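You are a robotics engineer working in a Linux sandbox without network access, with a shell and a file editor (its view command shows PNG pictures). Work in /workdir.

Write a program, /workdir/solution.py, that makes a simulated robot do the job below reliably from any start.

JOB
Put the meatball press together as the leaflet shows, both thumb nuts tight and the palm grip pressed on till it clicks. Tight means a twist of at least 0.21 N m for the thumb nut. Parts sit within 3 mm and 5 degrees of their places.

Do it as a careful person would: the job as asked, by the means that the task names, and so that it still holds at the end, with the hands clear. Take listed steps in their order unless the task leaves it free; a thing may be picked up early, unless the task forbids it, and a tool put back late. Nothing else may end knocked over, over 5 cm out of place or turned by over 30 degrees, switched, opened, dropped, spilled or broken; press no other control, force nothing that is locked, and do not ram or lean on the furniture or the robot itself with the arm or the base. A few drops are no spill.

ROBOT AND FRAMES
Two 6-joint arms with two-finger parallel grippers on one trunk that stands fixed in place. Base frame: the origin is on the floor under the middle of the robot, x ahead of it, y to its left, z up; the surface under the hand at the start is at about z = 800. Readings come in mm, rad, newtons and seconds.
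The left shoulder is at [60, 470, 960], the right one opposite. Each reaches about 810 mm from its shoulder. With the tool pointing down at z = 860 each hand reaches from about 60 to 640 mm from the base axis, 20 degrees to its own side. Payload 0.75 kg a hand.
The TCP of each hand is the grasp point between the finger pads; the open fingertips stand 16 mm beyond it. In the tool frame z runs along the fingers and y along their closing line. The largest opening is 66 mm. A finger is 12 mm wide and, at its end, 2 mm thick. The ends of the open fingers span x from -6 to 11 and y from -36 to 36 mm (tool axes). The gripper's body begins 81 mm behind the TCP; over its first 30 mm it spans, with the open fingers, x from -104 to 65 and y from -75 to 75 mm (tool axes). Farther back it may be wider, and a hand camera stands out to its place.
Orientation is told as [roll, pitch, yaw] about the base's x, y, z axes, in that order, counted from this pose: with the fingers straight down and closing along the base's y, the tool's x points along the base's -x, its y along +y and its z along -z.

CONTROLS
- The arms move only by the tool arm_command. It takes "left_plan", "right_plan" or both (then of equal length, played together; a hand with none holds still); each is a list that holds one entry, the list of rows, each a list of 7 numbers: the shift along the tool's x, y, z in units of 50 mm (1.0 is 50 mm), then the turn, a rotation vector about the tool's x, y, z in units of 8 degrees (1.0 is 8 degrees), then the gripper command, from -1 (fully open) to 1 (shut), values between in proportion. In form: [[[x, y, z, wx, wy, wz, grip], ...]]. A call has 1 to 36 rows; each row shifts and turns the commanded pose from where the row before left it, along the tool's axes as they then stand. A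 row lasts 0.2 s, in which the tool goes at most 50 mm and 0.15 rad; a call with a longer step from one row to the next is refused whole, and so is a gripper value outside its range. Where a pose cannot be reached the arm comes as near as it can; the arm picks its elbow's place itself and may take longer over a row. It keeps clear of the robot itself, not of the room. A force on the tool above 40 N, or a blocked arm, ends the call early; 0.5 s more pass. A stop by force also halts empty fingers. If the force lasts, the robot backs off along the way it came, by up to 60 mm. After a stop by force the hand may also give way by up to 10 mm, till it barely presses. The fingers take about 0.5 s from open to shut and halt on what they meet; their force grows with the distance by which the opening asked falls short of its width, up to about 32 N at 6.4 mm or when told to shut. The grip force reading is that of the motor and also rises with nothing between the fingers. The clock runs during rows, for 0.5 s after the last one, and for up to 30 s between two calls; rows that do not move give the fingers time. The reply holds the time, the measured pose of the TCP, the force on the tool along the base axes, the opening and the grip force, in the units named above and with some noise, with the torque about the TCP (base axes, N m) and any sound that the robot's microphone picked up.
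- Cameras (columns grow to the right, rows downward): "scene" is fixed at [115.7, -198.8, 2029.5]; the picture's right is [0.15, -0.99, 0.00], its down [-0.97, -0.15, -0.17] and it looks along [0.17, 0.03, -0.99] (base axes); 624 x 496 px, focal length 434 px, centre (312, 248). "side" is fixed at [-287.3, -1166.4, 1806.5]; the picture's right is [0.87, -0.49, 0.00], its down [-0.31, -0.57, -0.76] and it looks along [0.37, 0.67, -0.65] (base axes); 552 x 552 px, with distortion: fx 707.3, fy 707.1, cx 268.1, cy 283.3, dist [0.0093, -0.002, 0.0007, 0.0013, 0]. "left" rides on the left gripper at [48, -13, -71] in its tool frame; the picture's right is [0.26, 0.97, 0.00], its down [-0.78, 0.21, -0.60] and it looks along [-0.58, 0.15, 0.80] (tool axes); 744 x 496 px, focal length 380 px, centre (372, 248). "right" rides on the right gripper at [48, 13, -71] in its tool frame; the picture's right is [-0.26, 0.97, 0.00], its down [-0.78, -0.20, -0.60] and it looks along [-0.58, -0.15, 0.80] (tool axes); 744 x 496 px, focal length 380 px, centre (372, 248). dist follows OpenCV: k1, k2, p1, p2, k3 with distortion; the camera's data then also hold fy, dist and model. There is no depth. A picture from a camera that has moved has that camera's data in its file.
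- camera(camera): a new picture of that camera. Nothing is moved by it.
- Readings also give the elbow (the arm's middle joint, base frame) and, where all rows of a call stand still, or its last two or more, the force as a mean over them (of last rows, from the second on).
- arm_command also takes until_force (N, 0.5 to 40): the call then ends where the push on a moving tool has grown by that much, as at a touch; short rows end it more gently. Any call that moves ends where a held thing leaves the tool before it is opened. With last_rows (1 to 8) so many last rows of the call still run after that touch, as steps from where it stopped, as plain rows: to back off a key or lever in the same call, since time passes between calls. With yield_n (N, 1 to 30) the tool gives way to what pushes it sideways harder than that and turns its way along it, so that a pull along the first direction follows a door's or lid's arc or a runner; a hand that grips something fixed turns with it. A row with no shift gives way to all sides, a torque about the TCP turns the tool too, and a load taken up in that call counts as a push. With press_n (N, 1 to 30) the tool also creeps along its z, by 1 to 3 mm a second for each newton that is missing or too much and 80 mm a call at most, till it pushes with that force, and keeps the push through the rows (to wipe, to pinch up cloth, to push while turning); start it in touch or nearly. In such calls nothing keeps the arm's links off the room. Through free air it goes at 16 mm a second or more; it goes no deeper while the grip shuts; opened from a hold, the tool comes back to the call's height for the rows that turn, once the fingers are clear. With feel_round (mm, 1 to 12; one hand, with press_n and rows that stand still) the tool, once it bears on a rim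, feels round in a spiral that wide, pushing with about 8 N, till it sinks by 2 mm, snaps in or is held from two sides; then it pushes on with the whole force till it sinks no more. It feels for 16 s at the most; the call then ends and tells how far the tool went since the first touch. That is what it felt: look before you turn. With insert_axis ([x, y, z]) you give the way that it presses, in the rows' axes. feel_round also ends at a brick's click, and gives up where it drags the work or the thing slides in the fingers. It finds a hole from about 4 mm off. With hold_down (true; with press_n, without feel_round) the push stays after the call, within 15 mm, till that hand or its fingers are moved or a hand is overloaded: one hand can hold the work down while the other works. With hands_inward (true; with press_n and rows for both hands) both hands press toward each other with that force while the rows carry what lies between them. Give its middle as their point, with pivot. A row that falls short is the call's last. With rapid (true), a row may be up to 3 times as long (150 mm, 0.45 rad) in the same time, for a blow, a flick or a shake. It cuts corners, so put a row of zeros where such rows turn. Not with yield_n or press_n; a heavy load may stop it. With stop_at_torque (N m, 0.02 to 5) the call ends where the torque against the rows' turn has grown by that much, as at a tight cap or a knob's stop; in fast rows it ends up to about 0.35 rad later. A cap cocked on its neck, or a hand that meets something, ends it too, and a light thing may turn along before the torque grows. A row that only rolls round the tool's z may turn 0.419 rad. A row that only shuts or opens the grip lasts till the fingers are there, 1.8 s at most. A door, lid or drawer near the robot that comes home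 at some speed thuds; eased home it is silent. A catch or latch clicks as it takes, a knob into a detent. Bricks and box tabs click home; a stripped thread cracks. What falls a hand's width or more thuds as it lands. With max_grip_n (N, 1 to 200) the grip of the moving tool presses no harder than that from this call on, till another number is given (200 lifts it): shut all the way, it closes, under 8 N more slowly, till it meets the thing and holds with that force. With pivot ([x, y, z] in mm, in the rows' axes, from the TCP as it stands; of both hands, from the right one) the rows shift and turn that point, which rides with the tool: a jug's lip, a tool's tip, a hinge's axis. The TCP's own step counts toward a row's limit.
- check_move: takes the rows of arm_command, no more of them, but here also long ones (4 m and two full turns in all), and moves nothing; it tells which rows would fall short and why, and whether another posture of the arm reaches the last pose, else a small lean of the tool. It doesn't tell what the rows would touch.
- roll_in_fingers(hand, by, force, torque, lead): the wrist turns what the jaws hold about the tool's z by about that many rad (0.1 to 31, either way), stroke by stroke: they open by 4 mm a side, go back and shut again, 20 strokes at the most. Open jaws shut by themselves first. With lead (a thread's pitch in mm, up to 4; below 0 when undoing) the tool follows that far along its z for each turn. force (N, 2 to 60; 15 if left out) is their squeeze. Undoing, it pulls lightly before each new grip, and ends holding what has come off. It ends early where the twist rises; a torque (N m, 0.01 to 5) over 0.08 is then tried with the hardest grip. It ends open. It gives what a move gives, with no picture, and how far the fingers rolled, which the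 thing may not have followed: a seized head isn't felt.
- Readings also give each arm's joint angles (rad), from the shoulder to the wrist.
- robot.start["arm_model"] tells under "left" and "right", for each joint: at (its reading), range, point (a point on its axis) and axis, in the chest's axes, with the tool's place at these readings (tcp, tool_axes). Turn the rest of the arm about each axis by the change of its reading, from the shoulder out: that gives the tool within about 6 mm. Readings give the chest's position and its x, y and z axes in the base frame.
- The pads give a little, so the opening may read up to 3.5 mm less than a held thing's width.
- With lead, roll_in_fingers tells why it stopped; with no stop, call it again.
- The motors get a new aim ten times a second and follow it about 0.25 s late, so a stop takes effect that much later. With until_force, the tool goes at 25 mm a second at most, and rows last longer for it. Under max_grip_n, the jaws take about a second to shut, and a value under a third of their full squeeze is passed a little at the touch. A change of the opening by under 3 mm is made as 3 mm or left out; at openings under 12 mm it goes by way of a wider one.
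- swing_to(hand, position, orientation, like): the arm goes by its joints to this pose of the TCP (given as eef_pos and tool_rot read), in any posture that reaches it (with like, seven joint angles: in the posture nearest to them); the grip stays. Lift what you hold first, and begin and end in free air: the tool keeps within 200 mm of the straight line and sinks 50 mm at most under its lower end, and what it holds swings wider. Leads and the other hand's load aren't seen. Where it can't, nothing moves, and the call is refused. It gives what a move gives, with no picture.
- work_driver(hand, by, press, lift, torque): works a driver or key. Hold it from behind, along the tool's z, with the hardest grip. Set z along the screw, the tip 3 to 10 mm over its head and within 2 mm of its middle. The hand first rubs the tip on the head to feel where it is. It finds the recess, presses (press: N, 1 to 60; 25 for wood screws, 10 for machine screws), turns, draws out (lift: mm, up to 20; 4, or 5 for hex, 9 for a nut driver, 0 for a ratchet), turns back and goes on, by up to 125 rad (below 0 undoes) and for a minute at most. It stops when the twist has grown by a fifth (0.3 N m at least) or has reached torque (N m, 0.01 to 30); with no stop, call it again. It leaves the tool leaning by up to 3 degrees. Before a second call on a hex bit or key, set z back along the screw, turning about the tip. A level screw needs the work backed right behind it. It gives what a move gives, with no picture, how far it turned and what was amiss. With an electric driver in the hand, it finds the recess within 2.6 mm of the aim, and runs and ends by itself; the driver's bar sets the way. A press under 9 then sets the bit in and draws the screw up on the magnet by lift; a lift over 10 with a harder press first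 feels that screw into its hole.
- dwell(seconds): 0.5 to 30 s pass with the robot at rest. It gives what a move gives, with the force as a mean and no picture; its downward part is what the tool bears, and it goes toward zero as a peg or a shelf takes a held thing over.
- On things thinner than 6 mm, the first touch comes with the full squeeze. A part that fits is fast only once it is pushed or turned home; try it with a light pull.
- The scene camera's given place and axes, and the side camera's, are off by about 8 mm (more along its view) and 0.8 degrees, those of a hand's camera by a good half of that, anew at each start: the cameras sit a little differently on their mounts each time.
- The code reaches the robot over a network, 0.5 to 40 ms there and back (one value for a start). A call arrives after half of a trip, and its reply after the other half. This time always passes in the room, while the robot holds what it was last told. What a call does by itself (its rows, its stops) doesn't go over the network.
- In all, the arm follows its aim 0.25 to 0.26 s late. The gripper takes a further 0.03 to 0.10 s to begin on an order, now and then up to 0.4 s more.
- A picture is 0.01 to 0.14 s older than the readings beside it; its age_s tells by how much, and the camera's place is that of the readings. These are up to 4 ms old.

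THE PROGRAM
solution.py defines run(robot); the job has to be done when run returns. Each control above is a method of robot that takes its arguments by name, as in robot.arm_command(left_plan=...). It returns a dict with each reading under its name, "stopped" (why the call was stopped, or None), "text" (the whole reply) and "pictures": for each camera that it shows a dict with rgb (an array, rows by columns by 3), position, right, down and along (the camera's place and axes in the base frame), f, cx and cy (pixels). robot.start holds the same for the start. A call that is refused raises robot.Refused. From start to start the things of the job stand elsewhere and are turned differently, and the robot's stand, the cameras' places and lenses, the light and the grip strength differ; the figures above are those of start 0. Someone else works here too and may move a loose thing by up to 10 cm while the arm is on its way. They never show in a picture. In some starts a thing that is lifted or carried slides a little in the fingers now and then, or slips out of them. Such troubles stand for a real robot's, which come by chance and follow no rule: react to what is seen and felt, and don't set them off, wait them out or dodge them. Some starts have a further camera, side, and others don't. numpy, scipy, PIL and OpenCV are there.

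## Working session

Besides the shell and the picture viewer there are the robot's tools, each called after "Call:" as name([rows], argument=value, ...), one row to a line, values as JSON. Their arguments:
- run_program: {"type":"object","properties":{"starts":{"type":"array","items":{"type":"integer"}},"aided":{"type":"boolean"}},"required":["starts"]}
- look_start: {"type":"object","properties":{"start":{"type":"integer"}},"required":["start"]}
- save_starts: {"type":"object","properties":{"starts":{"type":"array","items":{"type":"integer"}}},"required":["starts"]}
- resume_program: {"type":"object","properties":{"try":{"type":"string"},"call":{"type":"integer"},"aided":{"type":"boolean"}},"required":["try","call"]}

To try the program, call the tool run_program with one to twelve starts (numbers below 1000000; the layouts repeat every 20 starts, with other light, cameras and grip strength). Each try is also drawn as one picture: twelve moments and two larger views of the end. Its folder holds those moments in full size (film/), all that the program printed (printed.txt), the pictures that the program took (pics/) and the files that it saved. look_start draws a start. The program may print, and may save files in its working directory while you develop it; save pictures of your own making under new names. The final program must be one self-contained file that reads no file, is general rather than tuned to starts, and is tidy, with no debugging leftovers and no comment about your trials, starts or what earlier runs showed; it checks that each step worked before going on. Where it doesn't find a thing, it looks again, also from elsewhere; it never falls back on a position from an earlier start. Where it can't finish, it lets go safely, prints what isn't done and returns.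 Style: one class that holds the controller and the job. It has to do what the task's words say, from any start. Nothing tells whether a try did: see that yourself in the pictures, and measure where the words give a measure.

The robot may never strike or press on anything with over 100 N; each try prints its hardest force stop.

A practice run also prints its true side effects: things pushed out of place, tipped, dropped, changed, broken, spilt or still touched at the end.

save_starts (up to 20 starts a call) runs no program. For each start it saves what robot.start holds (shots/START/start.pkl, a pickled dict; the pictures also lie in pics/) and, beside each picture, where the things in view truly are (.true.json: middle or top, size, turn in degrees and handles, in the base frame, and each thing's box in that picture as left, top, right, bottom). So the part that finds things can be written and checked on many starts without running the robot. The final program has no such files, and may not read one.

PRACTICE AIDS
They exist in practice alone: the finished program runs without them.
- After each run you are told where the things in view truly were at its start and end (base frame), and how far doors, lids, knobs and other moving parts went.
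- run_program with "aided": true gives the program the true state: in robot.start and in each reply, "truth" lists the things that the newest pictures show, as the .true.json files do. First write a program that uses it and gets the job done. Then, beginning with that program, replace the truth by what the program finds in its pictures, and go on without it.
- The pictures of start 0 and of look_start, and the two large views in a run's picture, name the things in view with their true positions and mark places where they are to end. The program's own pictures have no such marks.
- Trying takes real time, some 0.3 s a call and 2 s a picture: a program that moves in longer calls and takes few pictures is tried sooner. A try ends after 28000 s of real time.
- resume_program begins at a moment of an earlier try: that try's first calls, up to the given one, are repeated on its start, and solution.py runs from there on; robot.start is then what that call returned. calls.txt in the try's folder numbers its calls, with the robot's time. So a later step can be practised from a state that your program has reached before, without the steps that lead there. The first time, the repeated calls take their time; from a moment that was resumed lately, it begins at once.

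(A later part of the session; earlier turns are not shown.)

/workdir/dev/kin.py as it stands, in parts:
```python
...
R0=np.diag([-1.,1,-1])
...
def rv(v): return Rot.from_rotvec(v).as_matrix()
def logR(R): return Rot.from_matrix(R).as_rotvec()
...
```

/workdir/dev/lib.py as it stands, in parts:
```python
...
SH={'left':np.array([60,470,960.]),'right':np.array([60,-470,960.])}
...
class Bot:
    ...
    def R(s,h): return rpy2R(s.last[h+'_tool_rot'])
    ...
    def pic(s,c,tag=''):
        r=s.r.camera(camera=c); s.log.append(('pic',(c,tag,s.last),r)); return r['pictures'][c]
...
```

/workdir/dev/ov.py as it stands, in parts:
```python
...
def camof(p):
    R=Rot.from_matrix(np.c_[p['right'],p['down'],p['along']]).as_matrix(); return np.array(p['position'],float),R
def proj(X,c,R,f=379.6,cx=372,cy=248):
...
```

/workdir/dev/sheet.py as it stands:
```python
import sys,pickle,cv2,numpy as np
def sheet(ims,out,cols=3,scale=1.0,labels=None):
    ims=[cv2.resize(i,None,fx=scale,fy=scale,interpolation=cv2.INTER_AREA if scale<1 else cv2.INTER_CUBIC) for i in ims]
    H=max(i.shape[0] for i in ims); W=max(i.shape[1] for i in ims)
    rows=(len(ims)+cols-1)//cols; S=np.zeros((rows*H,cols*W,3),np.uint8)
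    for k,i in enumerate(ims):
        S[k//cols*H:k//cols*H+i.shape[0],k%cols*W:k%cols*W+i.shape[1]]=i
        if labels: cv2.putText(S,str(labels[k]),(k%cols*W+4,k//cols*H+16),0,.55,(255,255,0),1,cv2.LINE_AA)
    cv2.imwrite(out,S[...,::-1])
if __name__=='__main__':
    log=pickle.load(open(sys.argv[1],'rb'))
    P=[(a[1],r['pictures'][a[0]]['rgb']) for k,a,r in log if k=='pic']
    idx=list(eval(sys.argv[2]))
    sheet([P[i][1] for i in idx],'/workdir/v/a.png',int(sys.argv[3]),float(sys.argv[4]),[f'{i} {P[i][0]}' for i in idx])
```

View /workdir/v/a.png

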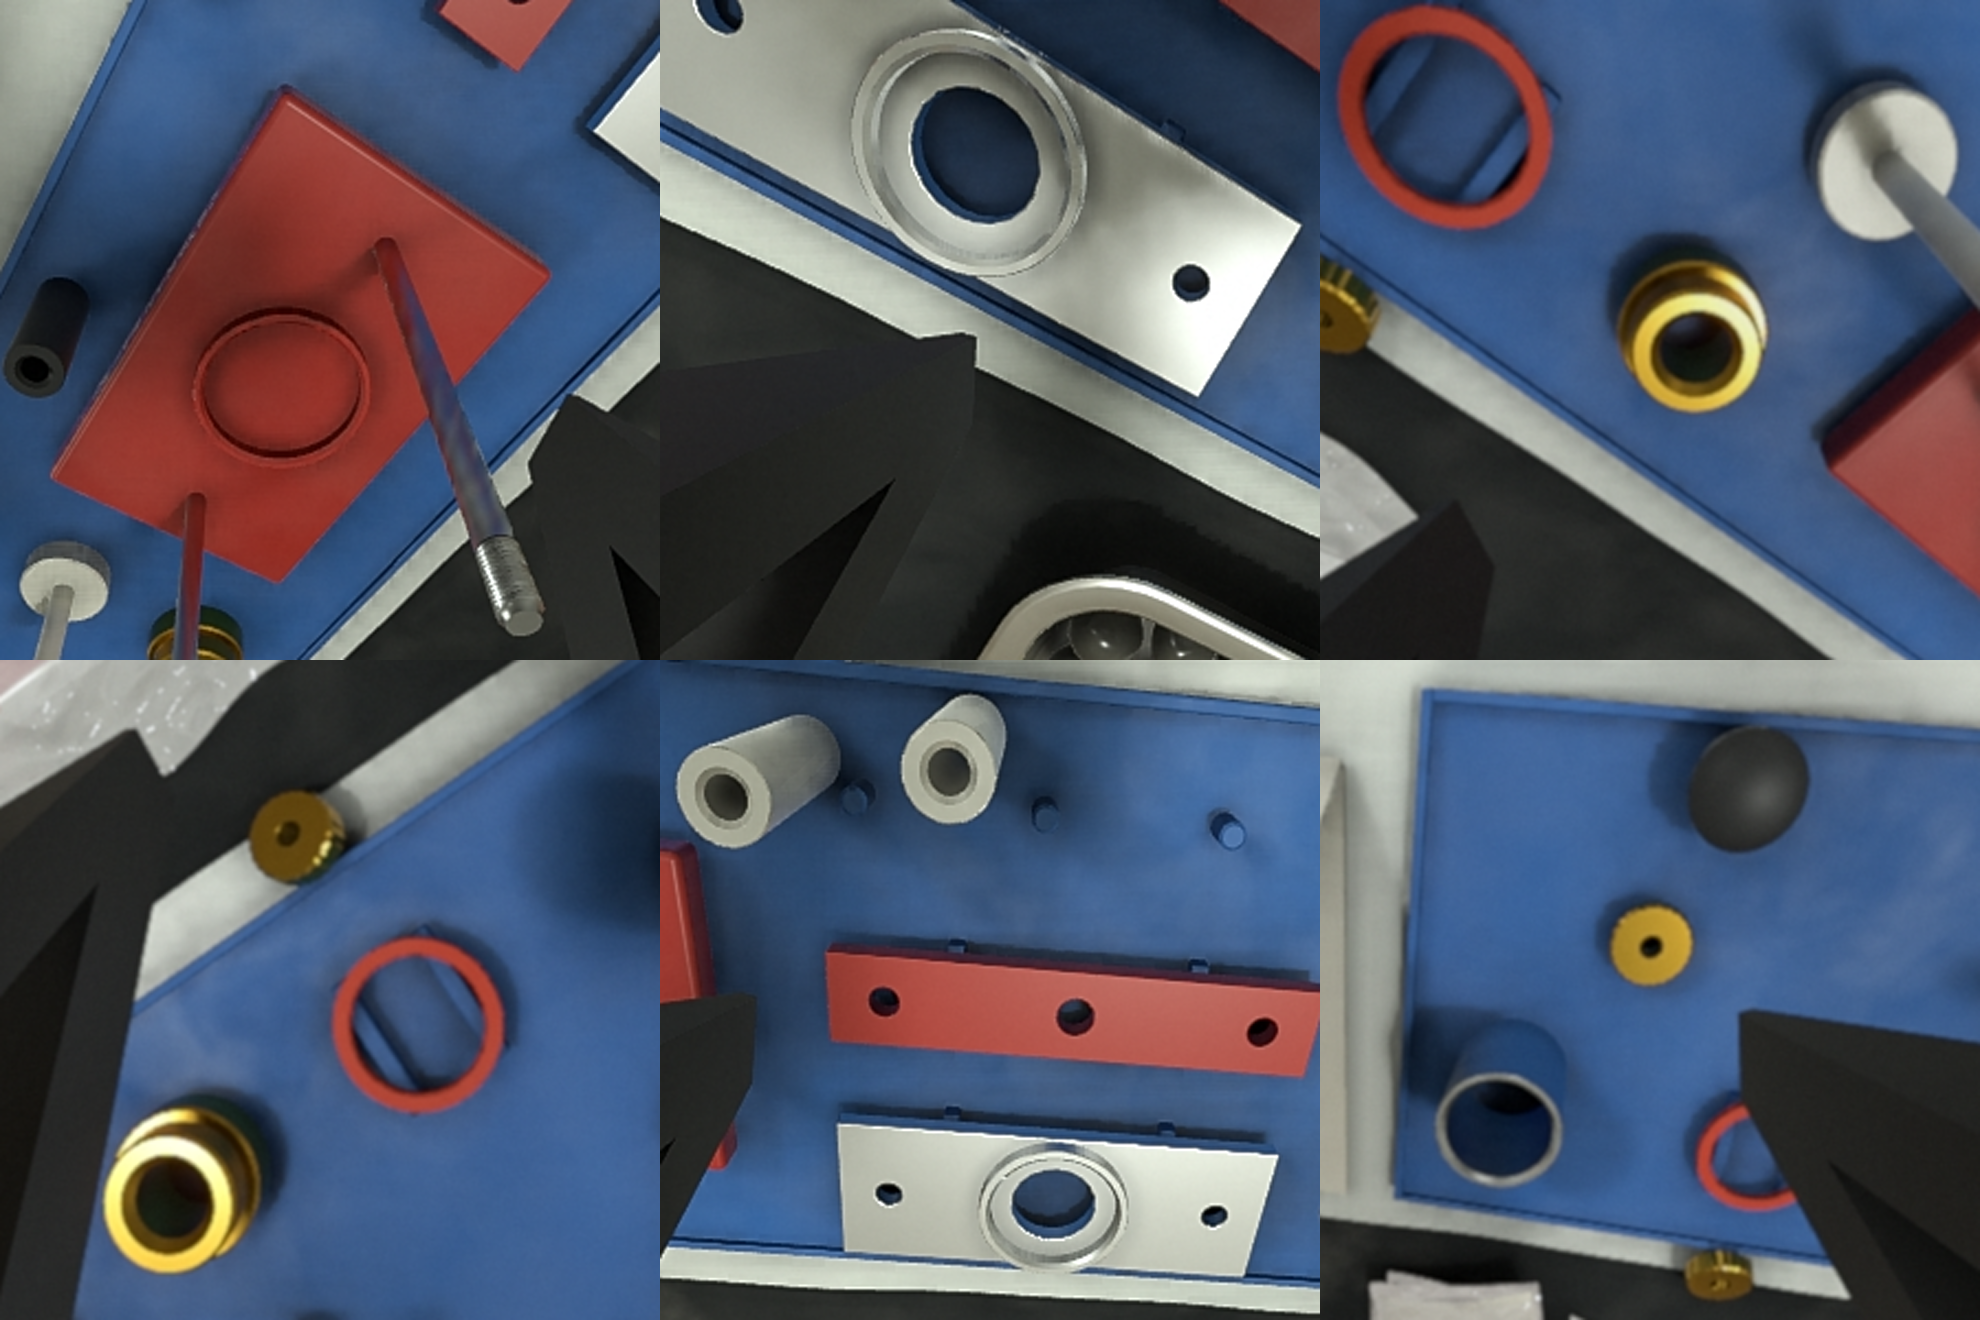

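```bash
cd /workdir; cat > dev/vis.py <<'EOF'
import numpy as np, cv2
from kin import rv, logR, Rot
PLAIN,BLUE,RED,BRASS,WHITE,BLACK=range(6)
def box(x,y,z0,z1,look,at=(0,0),crease=True): return dict(kind='box',lo=np.array([at[0]-x/2,at[1]-y/2,z0]),hi=np.array([at[0]+x/2,at[1]+y/2,z1]),look=look,crease=crease)
def cyl(d,z0,z1,look,at=(0,0),parts='tbs',solid=True): return dict(kind='cyl',r=d/2,z=(z0,z1),at=np.array([*at,0.]),look=look,parts=parts,solid=solid)
def hole(d,z,look,at=(0,0),up=1): return dict(kind='hole',r=d/2,z=z,at=np.array([*at,0.]),look=look,up=up)
EZ=np.array([0,0,1.])
def outline(shape,eye,step=4.):
    """points, tangents, outward directions, looks, visibility, group of the edges of a shape as seen from eye (its own axes)"""
    out=[]
    def add(X,T,O,look,vis,g):
        n=len(X); B=np.broadcast_to
        out.append((X,B(T,(n,3)),B(O,(n,3)),B(look,n),B(vis,n),B(g,n)))
    for k,s in enumerate(shape):
        if s['kind']=='box':
            lo,hi=s['lo'],s['hi']; E=np.eye(3)
            for a in range(2):
                b=1-a; n=s.get('n',{}).setdefault(a,0) or int(round((hi[a]-lo[a])/step/2))*2; t=(np.arange(n)+.5)/n
                for sb in (-1,1):
                    for sz in (-1,1):
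                        X=np.tile(np.where(E[b]*sb+EZ*sz>0,hi,lo),(n,1)); X[:,a]=lo[a]+t*(hi[a]-lo[a])
                        f1=(eye[b]-X[0,b])*sb>0; f2=(eye[2]-X[0,2])*sz>0
                        add(X,E[a],E[b]*sb if f2 else EZ*sz,PLAIN if f1 and f2 else s['look'],(f1 or f2) and (s['crease'] or f1!=f2),k*10+(sz>0)+2*(f1 and f2))
            continue
        n=int(np.clip(round(2*np.pi*s['r']/step*1.5/4)*4,16,64)); t=(np.arange(n)+.5)*2*np.pi/n
        U=np.c_[np.cos(t),np.sin(t),np.zeros(n)]; T=np.c_[-U[:,1],U[:,0],U[:,2]]; e=eye-s['at']
        if s['kind']=='hole':
            add(s['at']+U*s['r']+EZ*s['z'],T,-U,s['look'],(e[2]-s['z'])*s['up']>0,k*10); continue
        side=U@e>s['r']
        for name,z,sz in (('b',s['z'][0],-1),('t',s['z'][1],1)):
            if name in s['parts'].lower():
                face=(e[2]-z)*sz>0; both=side&face
                add(s['at']+U*s['r']+EZ*z,T,U if face else EZ*sz,np.where(both&(name in s['parts']),PLAIN,s['look']),side|face,k*10+(sz>0)+2*both)
        if 's' in s['parts']:
            d=np.hypot(e[0],e[1]); n=int(np.clip(round((s['z'][1]-s['z'][0])/step),2,30)); z=s['z'][0]+(np.arange(n)+.5)/n*(s['z'][1]-s['z'][0])
            for sg in (-1,1):
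                a=np.arctan2(e[1],e[0])+sg*np.arccos(min(1,s['r']/max(d,1e-6))); u=np.array([np.cos(a),np.sin(a),0])
                add(s['at']+u*s['r']+np.outer(z,EZ),EZ,u,s['look'],d>s['r']*1.2,k*10+4)
    return [np.concatenate(c) for c in zip(*out)]
def hidden(shape,eye,X,grow=-.3):
    """which points (shape's axes) lie behind its solids"""
    D=X-eye; D=np.where(np.abs(D)<1e-9,1e-9,D); hit=np.zeros(len(X),bool)
    for s in shape:
        if s['kind']=='box':
            a=(s['lo']-grow-eye)/D; b=(s['hi']+grow-eye)/D
            t0=np.minimum(a,b).max(1); t1=np.maximum(a,b).min(1)
        elif s['kind']=='cyl' and s['solid']:
            e=eye-s['at']; A=D[:,0]**2+D[:,1]**2; B=D[:,:2]@e[:2]; q=B*B-A*(e[0]**2+e[1]**2-(s['r']+grow)**2)
            w=np.sqrt(np.maximum(q,0)); a=(s['z'][0]-grow-e[2])/D[:,2]; b=(s['z'][1]+grow-e[2])/D[:,2]
            t0=np.maximum((-B-w)/A,np.minimum(a,b)); t1=np.where(q>0,np.minimum((-B+w)/A,np.maximum(a,b)),-1)
        else: continue
        hit|=(t0<t1)&(t0<1)&(t1>0)
    return hit
class Body:
    def __init__(s,name,shape,p,R=None): s.name=name; s.shape=shape; s.p=np.array(p,float); s.R=np.eye(3) if R is None else R
    def local(s,X): return (X-s.p)@s.R
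def look_maps(rgb):
    r,g,b=cv2.split(cv2.GaussianBlur(rgb,(0,0),.8)); s=r+g+b+30
    return np.stack([(r+g+b)/765,np.clip((b-r)/s/.25,0,1),np.clip((r-g)/s/.3,-.3,1),np.clip((g-b)/s/.25,-.6,1),np.minimum(r,g)/130,-np.log(np.maximum(np.maximum(r,g),b)+15)/.9])
class View:
    def __init__(s,pic):
        s.rgb=np.asarray(pic['rgb'],np.float32); s.maps=look_maps(s.rgb); s.h,s.w=s.rgb.shape[:2]
        s.f=pic['f']; s.mid=np.array([pic['cx']-.5,pic['cy']-.5])
        s.c=np.array(pic['position'],float); s.R=Rot.from_matrix(np.c_[pic['right'],pic['down'],pic['along']]).as_matrix()
        s.free=np.ones((s.h,s.w),bool); s.free[:3]=s.free[-3:]=False; s.free[:,:3]=s.free[:,-3:]=False
    def project(s,X):
        x=(X-s.c)@s.R; return x[...,:2]/np.maximum(x[...,2:],1)*s.f+s.mid
    def open_at(s,u):
        i=np.clip(np.rint(u),0,[s.w-1,s.h-1]).astype(int); return s.free[i[...,1],i[...,0]]
    def edges(s,body,others,step=4.,margin=0):
        X,T,O,look,vis,grp=outline(body.shape,body.local(s.c),step)
        idx=np.flatnonzero(vis); idx=idx[~hidden(body.shape,body.local(s.c),X[idx])]
        X,T,O=X[idx]@body.R.T+body.p,T[idx]@body.R.T,O[idx]@body.R.T
        u=s.project(X); ok=((X-s.c)@s.R[:,2]>25)&(s.open_at(u) if not margin else (np.abs(u-s.mid)<s.mid+margin).all(1))
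        t=s.project(X+T*.1)-u; L=np.linalg.norm(t,axis=1)+1e-9; n=np.c_[-t[:,1],t[:,0]]/L[:,None]
        n*=np.where(((s.project(X+O*.1)-u)*n).sum(1)<0,-1,1)[:,None]
        for o in others:
            if o is not body and ok.any(): ok[ok]=~hidden(o.shape,o.local(s.c),o.local(X[ok]),getattr(o,'grow',-.3))
        return dict(X=X[ok],u=u[ok],n=n[ok],look=look[idx][ok],grp=grp[idx][ok],idx=idx[ok])
    def pull(s,e):
        """d(pixels along the normal)/d(point)"""
        x=(e['X']-s.c)@s.R; n=e['n']
        return np.c_[n,-(n*x[:,:2]).sum(1)/x[:,2]]*(s.f/x[:,2:])@s.R.T
    def match(s,e,reach):
        """offset along the normal to the best fitting picture edge, and its strength"""
        if not len(e['u']): return np.zeros(0),np.zeros(0)
        o=np.arange(-reach-3,reach+3.01,.5); n=e['n']; t=np.c_[-n[:,1],n[:,0]]
        P=(e['u'][:,None]+o[:,None]*n[:,None]).astype(np.float32); t=t[:,None].astype(np.float32)
        C=sum(cv2.remap(s.rgb,P+k*t,None,cv2.INTER_LINEAR,borderMode=cv2.BORDER_REPLICATE) for k in (-.8,0,.8))/3
        F=np.zeros(P.shape[:2],np.float32)
        for k in np.unique(e['look']):
            m=e['look']==k; F[m]=cv2.remap(s.maps[k],P[m],None,cv2.INTER_LINEAR,borderMode=cv2.BORDER_REPLICATE)
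        D=C[:,7:-5]-C[:,5:-7]; G=np.linalg.norm(D,axis=2); level=C[:,6:-6].mean(2)+25
        step=F[:,2:-10]-F[:,10:-2]
        S=np.where(e['look'][:,None]==PLAIN,np.clip(G/level*2.5,0,1)*.7,np.clip(step*1.5,0,1)*np.clip(G/level*6,0,1))
        peak=np.zeros_like(G,bool); peak[:,1:-1]=(G[:,1:-1]>=G[:,:-2])&(G[:,1:-1]>G[:,2:])
        S=S*peak*s.open_at(P[:,6:-6]); oo=o[6:-6]
        j=np.argmax(S*(G/(G.max(1,keepdims=True)+1e-6))**.3*np.exp(-.4*(oo/reach)**2),1); j=np.clip(j,1,len(oo)-2); i=np.arange(len(j))
        a,b,c=G[i,j-1],G[i,j],G[i,j+1]
        return oo[j]+.25*np.clip((a-c)/np.minimum(a-2*b+c,-1e-6),-1,1),S[i,j]
    def score(s,u,n,look,gap):
        """contrast across the edges, for many placings u (m,n,2) at once"""
        v=0
        for sg in (-1,1):
            i=np.clip(np.rint(u+sg*gap*n),0,[s.w-1,s.h-1]).astype(int)
            v=v-sg*s.maps[look,i[...,1],i[...,0]]
        return (np.clip(v,-.3,1)*s.open_at(u)).sum(-1)
def join(es): return {k:np.concatenate([e[k] for e in es]) for k in es[0]}
def pick(e,m): return {k:v[m] for k,v in e.items()}
def twist_jac(g,X,about): return np.c_[g,np.cross(X-about,g)]
def coarse_cam(v,bodies,cov,rng):
    e=join([v.edges(b,bodies,8.,60) for b in bodies]); e=pick(e,e['look']!=PLAIN)
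    if len(e['u'])>250: e=pick(e,rng.choice(len(e['u']),250,False))
    x=(e['X']-v.c); mean=np.zeros(6); C=cov
    for gap,m in ((7,3000),(5,1000),(4,600),(3,500),(2,400)):
        d=rng.multivariate_normal(mean,C,m); Rs=Rot.from_rotvec(d[:,3:]).as_matrix()@v.R
        y=(x-d[:,None,:3])@Rs; u=y[...,:2]/np.maximum(y[...,2:],1)*v.f+v.mid
        sc=v.score(u,e['n'],e['look'],gap)-np.einsum('ij,jk,ik->i',d,np.linalg.inv(cov),d)*.5
        top=d[np.argsort(-sc)[:25]]; mean=top[:8].mean(0); C=np.cov(top.T)*1.2+cov*.002
    v.c=v.c+mean[:3]; v.R=rv(mean[3:])@v.R
def fit_cam(v,bodies,c0,R0,cov,reaches=(8,5,3,2,2)):
    W=np.linalg.inv(cov)
    for reach in reaches:
        es=[v.edges(b,bodies) for b in bodies]
        for k,e in enumerate(es): e['body']=np.full(len(e['u']),k)
        e=join(es); r,w=v.match(e,reach); J=-twist_jac(v.pull(e),e['X'],v.c); d=np.zeros(6)
        d0=np.r_[c0-v.c,logR(R0@v.R.T)]
        for k in (reach/2,reach/3,reach/4,reach/4):
            ww=w/(1+((r-J@d)/k)**2)**2; H=(J.T*ww)@J+W; d=np.linalg.solve(H,(J.T*ww)@r+W@d0)
        v.c=v.c+d[:3]; v.R=rv(d[3:])@v.R
    e['r']=r-J@d; e['w']=ww; e['hit']=e['u']+e['n']*r[:,None]
    return e,np.linalg.inv(H)
def show(v,es,scale=1,crop=None):
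    im=cv2.resize(v.rgb.astype(np.uint8),None,fx=scale,fy=scale,interpolation=cv2.INTER_CUBIC)
    m=cv2.resize(v.free.astype(np.uint8),im.shape[1::-1],interpolation=0)==0; im[m]=im[m]//2+np.array([40,0,40],np.uint8)
    for e in es:
        for u,w in zip(v.project(e['X']),e.get('w',np.ones(len(e['X'])))):
            cv2.circle(im,tuple((((u+.5)*scale-.5)*16).astype(int)),14,(0,255,0) if w>.2 else (255,0,255),-1,cv2.LINE_AA,4)
    return im
EOF
cat > dev/cal1.py <<'EOF'
from lib import *
from vis import *
from sheet import sheet
import sys,time
np.set_printoptions(precision=2,suppress=True,linewidth=200)
D=dict(bt=14,rim=12,px=60,bw=210,bl=780,ring=50,ringi=40,basex=110,basey=170,tip=187,tipd=6,cz=8,ch=9.5,bh=9.5,bc=12)
def shapes(D):
    return {'draining board':[box(D['bw'],D['bl'],0,D['rim'],BLUE,crease=False)],
     'press base':[box(D['basex'],D['basey'],0,D['bt'],RED,crease=False)]+[cyl(8,D['bt'],170,WHITE,(0,s*D['px']),'') for s in (-1,1)]+[cyl(D['tipd'],170,D['tip'],PLAIN,(0,s*D['px']),'t') for s in (-1,1)],
     'bridge bar':[box(30,160,0,10,RED,crease=False)]+[hole(d,10,RED,(0,y)) for d,y in ((D['bh'],-D['px']),(D['bc'],0),(D['bh'],D['px']))],
     'cradle plate':[box(58,160,D['cz']-.01,D['cz'],WHITE),cyl(54,8,15,WHITE,parts='')]+[hole(D['ch'],D['cz'],WHITE,(0,y)) for y in (-D['px'],D['px'])],
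     'seal ring':[cyl(D['ring'],0,5,RED,solid=False,parts='ts')],
     'catch cup':[cyl(53,0,36,WHITE,parts='')],'brass die':[cyl(45,0,27,BRASS,parts='')],'press barrel':[cyl(46,0,58,WHITE,parts='')],
     'press plunger':[cyl(39,0,10,WHITE,parts=''),cyl(10,10,108,WHITE,parts='')],'short spacer':[cyl(20,0,52,BLACK,parts='')],'long spacer':[cyl(20,0,79,WHITE,parts='')],
     'thumb nut':[cyl(30,0,15,BRASS,parts='')],'palm grip':[cyl(36,0,32,BLACK,parts='')]}
def world(truth,D):
    S=shapes(D); B=[]
    for t in truth:
        if t['name'] in S:
            flat=t['name'] in ('draining board','press base','bridge bar','cradle plate')
            B.append(Body(t['name'],S[t['name']],[*t['centre'][:2],t['foot_top_z'][0]],rv([0,0,np.radians(t['yaw']+90) if flat else 0])))
    return B
def fingermask(ims):
    m=np.percentile(np.array([i.max(2) for i in ims]),85,axis=0)<75
    m=cv2.morphologyEx(m.astype(np.uint8),cv2.MORPH_OPEN,np.ones((3,3),np.uint8))
    return cv2.dilate(m,np.ones((9,9),np.uint8))>0
if __name__=='__main__':
    run=sys.argv[1]
    log=pickle.load(open(f'../runs/{run}/log.pkl','rb'))
    B=world(log[0][2]['truth'],D); rng=np.random.default_rng(0)
    for b in B:
        if b.name=='draining board': b.shape[0]['solid']=False
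    res=[];ims=[]
    for h in SH:
        P=[(i,a[2],r['pictures'][h]) for i,(k,a,r) in enumerate(log) if k=='pic' and a[0]==h and a[1]=='cal']
        fm=fingermask([p['rgb'] for _,_,p in P])
        for i,last,p in P:
            t0=time.time(); v=View(p); v.free&=~fm; c0,R0_=v.c.copy(),v.R.copy()
            cov=np.diag([6,6,6,.04,.04,.04])**2
            use=[b for b in B if b.name in ('draining board','press base','bridge bar','cradle plate','seal ring')]
            coarse_cam(v,B,cov,rng); e,C=fit_cam(v,B,c0,R0_,cov*9)
            print(h,i,len(e['r']),(e['w']>.2).sum(),f"{np.sqrt((e['w']*e['r']**2).sum()/e['w'].sum()):.2f}",R0_.T@(v.c-c0),np.degrees(R0_.T@logR(v.R@R0_.T)),np.sqrt(np.diag(C))[:3],f'{time.time()-t0:.2f}')
            res.append(dict(h=h,i=i,last=last,c0=c0,R0=R0_,c=v.c,R=v.R,C=C,e=e)); ims.append(show(v,[e]))
    pickle.dump(res,open(f'../runs/{run}/poses.pkl','wb'))
    sheet([ims[i] for i in (0,1,5,9,31,36)],'../v/a.png',2)
EOF
cd dev; python3 - <<'EOF'
import re
s=open('vis.py').read()
s=s.replace("        if s['kind']=='box':\n            a=(s['lo']","        if not s.get('solid',s['kind']=='box'): continue\n        if s['kind']=='box':\n            a=(s['lo']")
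s=s.replace("    return [np.concatenate(c) for c in zip(*out)]","    if not out: add(np.zeros((1,3)),EZ,EZ,0,False,0)\n    return [np.concatenate(c) for c in zip(*out)]")
open('vis.py','w').write(s)
EOF
python3 cal1.py 005_start8
```

```text
left 6 608 384 0.19 [ 6.28 -3.73  2.05] [ 1.76 -1.74  1.4 ] [0.59 0.72 0.55] 0.20
left 8 634 416 0.19 [-1.4  -6.82  5.96] [-1.06 -1.98  1.31] [0.4  0.24 0.31] 0.15
left 10 477 341 0.18 [ 2.83 -4.74  0.33] [ 1.75 -2.11  1.25] [0.56 0.58 0.99] 0.14
left 12 717 502 0.14 [-1.92 -4.21  3.93] [-0.85 -1.94  1.05] [0.45 0.33 0.5 ] 0.15
left 14 242 216 0.15 [ 0.31 -6.12  4.75] [ 0.18 -2.49  0.76] [0.68 0.72 0.37] 0.09
left 16 499 387 0.18 [-1.61 -6.34  4.6 ] [ 0.16 -2.49  0.87] [0.52 0.66 0.38] 0.14
left 18 587 414 0.14 [ 1.55 -5.68  0.99] [ 1.6  -2.09  1.19] [0.78 0.52 0.8 ] 0.14
left 20 636 373 0.20 [ 2.08 -5.14  1.65] [ 0.67 -2.73  0.77] [0.49 0.78 0.53] 0.15
left 22 282 234 0.14 [ 2.92 -7.73  2.53] [ 0.36 -3.04  0.48] [0.65 1.19 0.92] 0.13
left 24 517 343 0.20 [ -2.45 -11.1    1.95] [ 0.31 -2.53  0.92] [0.52 0.54 0.74] 0.14
left 26 571 309 0.22 [-1.37 -5.8   3.47] [ 0.35 -2.63  0.77] [0.57 0.57 0.48] 0.14
left 28 598 427 0.20 [-2.27 -6.89  4.91] [-0.02 -2.51  0.89] [0.48 0.42 0.3 ] 0.14
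left 30 476 324 0.17 [-9.49  0.48  5.49] [-0.61 -0.85  1.98] [0.64 0.59 0.67] 0.14
left 32 387 316 0.19 [-1.02 -6.66  1.85] [ 0.23 -2.68  0.74] [0.72 1.04 0.82] 0.14
left 34 582 335 0.23 [ 2.52 -3.89 -0.58] [ 1.67 -2.22  1.22] [0.93 1.53 1.36] 0.17
left 36 748 525 0.18 [-4.74 -5.58  5.37] [-0.64 -2.11  1.12] [0.5  0.47 0.39] 0.15
left 38 578 431 0.21 [-1.12 -5.88  5.14] [-1.08 -0.83  1.93] [0.84 0.35 0.49] 0.15
left 40 412 372 0.14 [ 0.47 -5.5   4.42] [ 0.72 -2.43  1.01] [1.11 1.29 0.33] 0.14
left 42 601 446 0.22 [-0.51 -6.55  4.44] [-0.02 -2.71  0.94] [0.86 0.94 0.5 ] 0.15
left 44 564 394 0.19 [-6.96 -9.71  1.98] [-0.57 -1.87  0.93] [0.41 0.66 0.92] 0.16
left 46 495 391 0.16 [ 0.63 -4.8   3.27] [ 0.74 -2.36  0.68] [0.69 0.61 0.26] 0.14
left 48 532 304 0.20 [-3.6 -7.6  1.7] [ 0.46 -2.12  0.85] [0.62 0.44 0.5 ] 0.14
left 50 717 467 0.19 [-4.35 -6.59  2.06] [ 0.56 -2.17  0.94] [0.58 0.44 0.43] 0.14
left 52 594 414 0.19 [-2.99 -5.43  3.6 ] [-0.11 -2.3   0.79] [0.46 0.36 0.39] 0.14
left 54 486 286 0.15 [-3.13 -5.32  4.81] [-0.54 -2.08  0.89] [0.35 0.42 0.33] 0.14
left 56 469 315 0.23 [-0.32 -9.24  6.31] [-0.67 -2.7   1.16] [1.11 0.53 0.7 ] 0.14
left 58 719 484 0.15 [-2.97 -6.12  5.18] [-0.34 -2.55  1.1 ] [0.54 0.57 0.35] 0.15
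left 60 312 245 0.20 [-0.88 -5.18  5.37] [-1.28 -1.22  1.59] [0.67 0.4  0.46] 0.11
left 62 827 583 0.16 [-1.98 -4.19  7.19] [-0.99 -0.79  1.97] [0.37 0.16 0.3 ] 0.15
left 64 406 286 0.14 [ 1.37 -3.16  8.51] [-0.92 -1.4   1.8 ] [0.83 0.43 0.4 ] 0.17
right 68 138 116 0.18 [-10.34   7.41   4.54] [4.61 1.48 2.24] [3.42 4.74 0.79] 0.09
right 71 427 323 0.17 [ 17.87 -10.51  17.51] [-1.91 -4.5   1.9 ] [1.43 0.72 0.59] 0.14
right 73 199 166 0.21 [ 0.5  -1.77  7.62] [ 1.03 -3.3   1.32] [2.72 2.08 1.6 ] 0.11
right 75 224 168 0.16 [-3.3  -4.48  7.07] [ 1.65 -2.23  1.79] [1.66 1.06 0.67] 0.14
right 77 457 322 0.20 [  4.57 -11.36   3.52] [ 0.49 -3.35  0.89] [0.64 0.44 0.3 ] 0.14
right 79 321 228 0.18 [ -1.15 -12.03   6.33] [ 0.35 -0.34  2.63] [0.88 0.44 0.34] 0.14
right 81 618 393 0.20 [-3.13 -9.12  4.22] [ 1.49 -1.42  2.74] [1.08 0.33 0.52] 0.14
right 83 420 262 0.19 [  1.65 -20.03  10.43] [-0.8  -3.56  1.  ] [0.84 0.62 0.99] 0.14
right 85 767 357 0.26 [  1.22 -17.72   6.09] [ 0.14 -2.83  0.85] [0.96 0.5  0.78] 0.15
right 87 256 193 0.17 [-3.12 -9.78  7.11] [ 0.39 -2.64  1.29] [1.66 0.72 1.  ] 0.14
right 89 300 199 0.23 [  4.53 -14.2    9.69] [-2.   -3.51  1.31] [1.06 1.98 0.89] 0.12
right 91 303 169 0.22 [  0.25 -25.1    3.35] [-2.79 -3.38  0.89] [0.99 0.93 0.61] 0.13
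right 93 396 226 0.22 [  3.   -11.33  11.92] [-1.73 -3.29  1.4 ] [0.58 0.49 0.36] 0.16
right 95 584 357 0.17 [-1.98 -9.07  6.17] [ 0.96 -2.73  1.45] [0.78 0.35 0.54] 0.14
right 97 221 135 0.22 [-11.47 -16.6    6.47] [-1.6  -1.43  1.07] [0.65 1.07 0.5 ] 0.11
right 99 338 248 0.18 [ 2.6  -7.92 10.08] [-1.53 -1.47  2.2 ] [0.65 0.67 0.49] 0.10
right 101 633 349 0.21 [-5.23 -6.54  7.39] [-0.14 -2.82  1.24] [0.53 0.56 0.59] 0.14
right 103 249 185 0.19 [  1.32 -11.18  11.27] [-1.92 -3.1   1.79] [0.68 1.57 0.83] 0.11
right 105 545 384 0.20 [  1.97 -14.88   5.33] [-0.22 -3.34  1.1 ] [1.03 0.7  0.61] 0.14
right 107 426 281 0.17 [ 2.53 -7.17  8.85] [-1.03 -3.29  1.78] [1.23 0.61 0.54] 0.14
right 109 579 361 0.19 [ -2.36 -10.48   3.84] [ 1.13 -2.24  1.54] [1.   0.4  0.42] 0.14
right 111 575 398 0.20 [-4.35 -5.1   5.17] [ 1.84 -1.57  2.34] [1.41 0.4  0.4 ] 0.14
right 113 482 264 0.17 [-11.14 -14.52  14.05] [-2.39 -0.61  1.86] [0.62 0.64 0.69] 0.14
right 115 300 220 0.23 [ -1.91 -13.68   9.18] [-1.19 -3.12  1.51] [1.14 1.77 0.87] 0.13
right 117 218 160 0.18 [-3.28 -6.22  8.71] [ 0.   -3.07  1.38] [0.93 0.84 0.69] 0.11
right 119 375 255 0.22 [ -2.94 -15.58  12.12] [-2.06 -2.72  1.65] [1.01 1.   0.91] 0.14
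right 122 415 283 0.24 [ -0.04 -10.13   7.9 ] [ 0.22 -0.4   2.53] [0.64 0.42 0.17] 0.14
right 124 94 90 0.11 [-4.25 -6.48  6.86] [ 1.1  -2.53  1.83] [8.93 6.29 4.59] 0.11
right 126 482 366 0.14 [  7.84 -18.86   2.43] [-0.61 -3.96  0.98] [1.82 0.78 0.6 ] 0.14
right 128 335 232 0.20 [ 3.29 -9.74  9.09] [-1.18 -1.01  2.18] [0.76 0.36 0.38] 0.11
```

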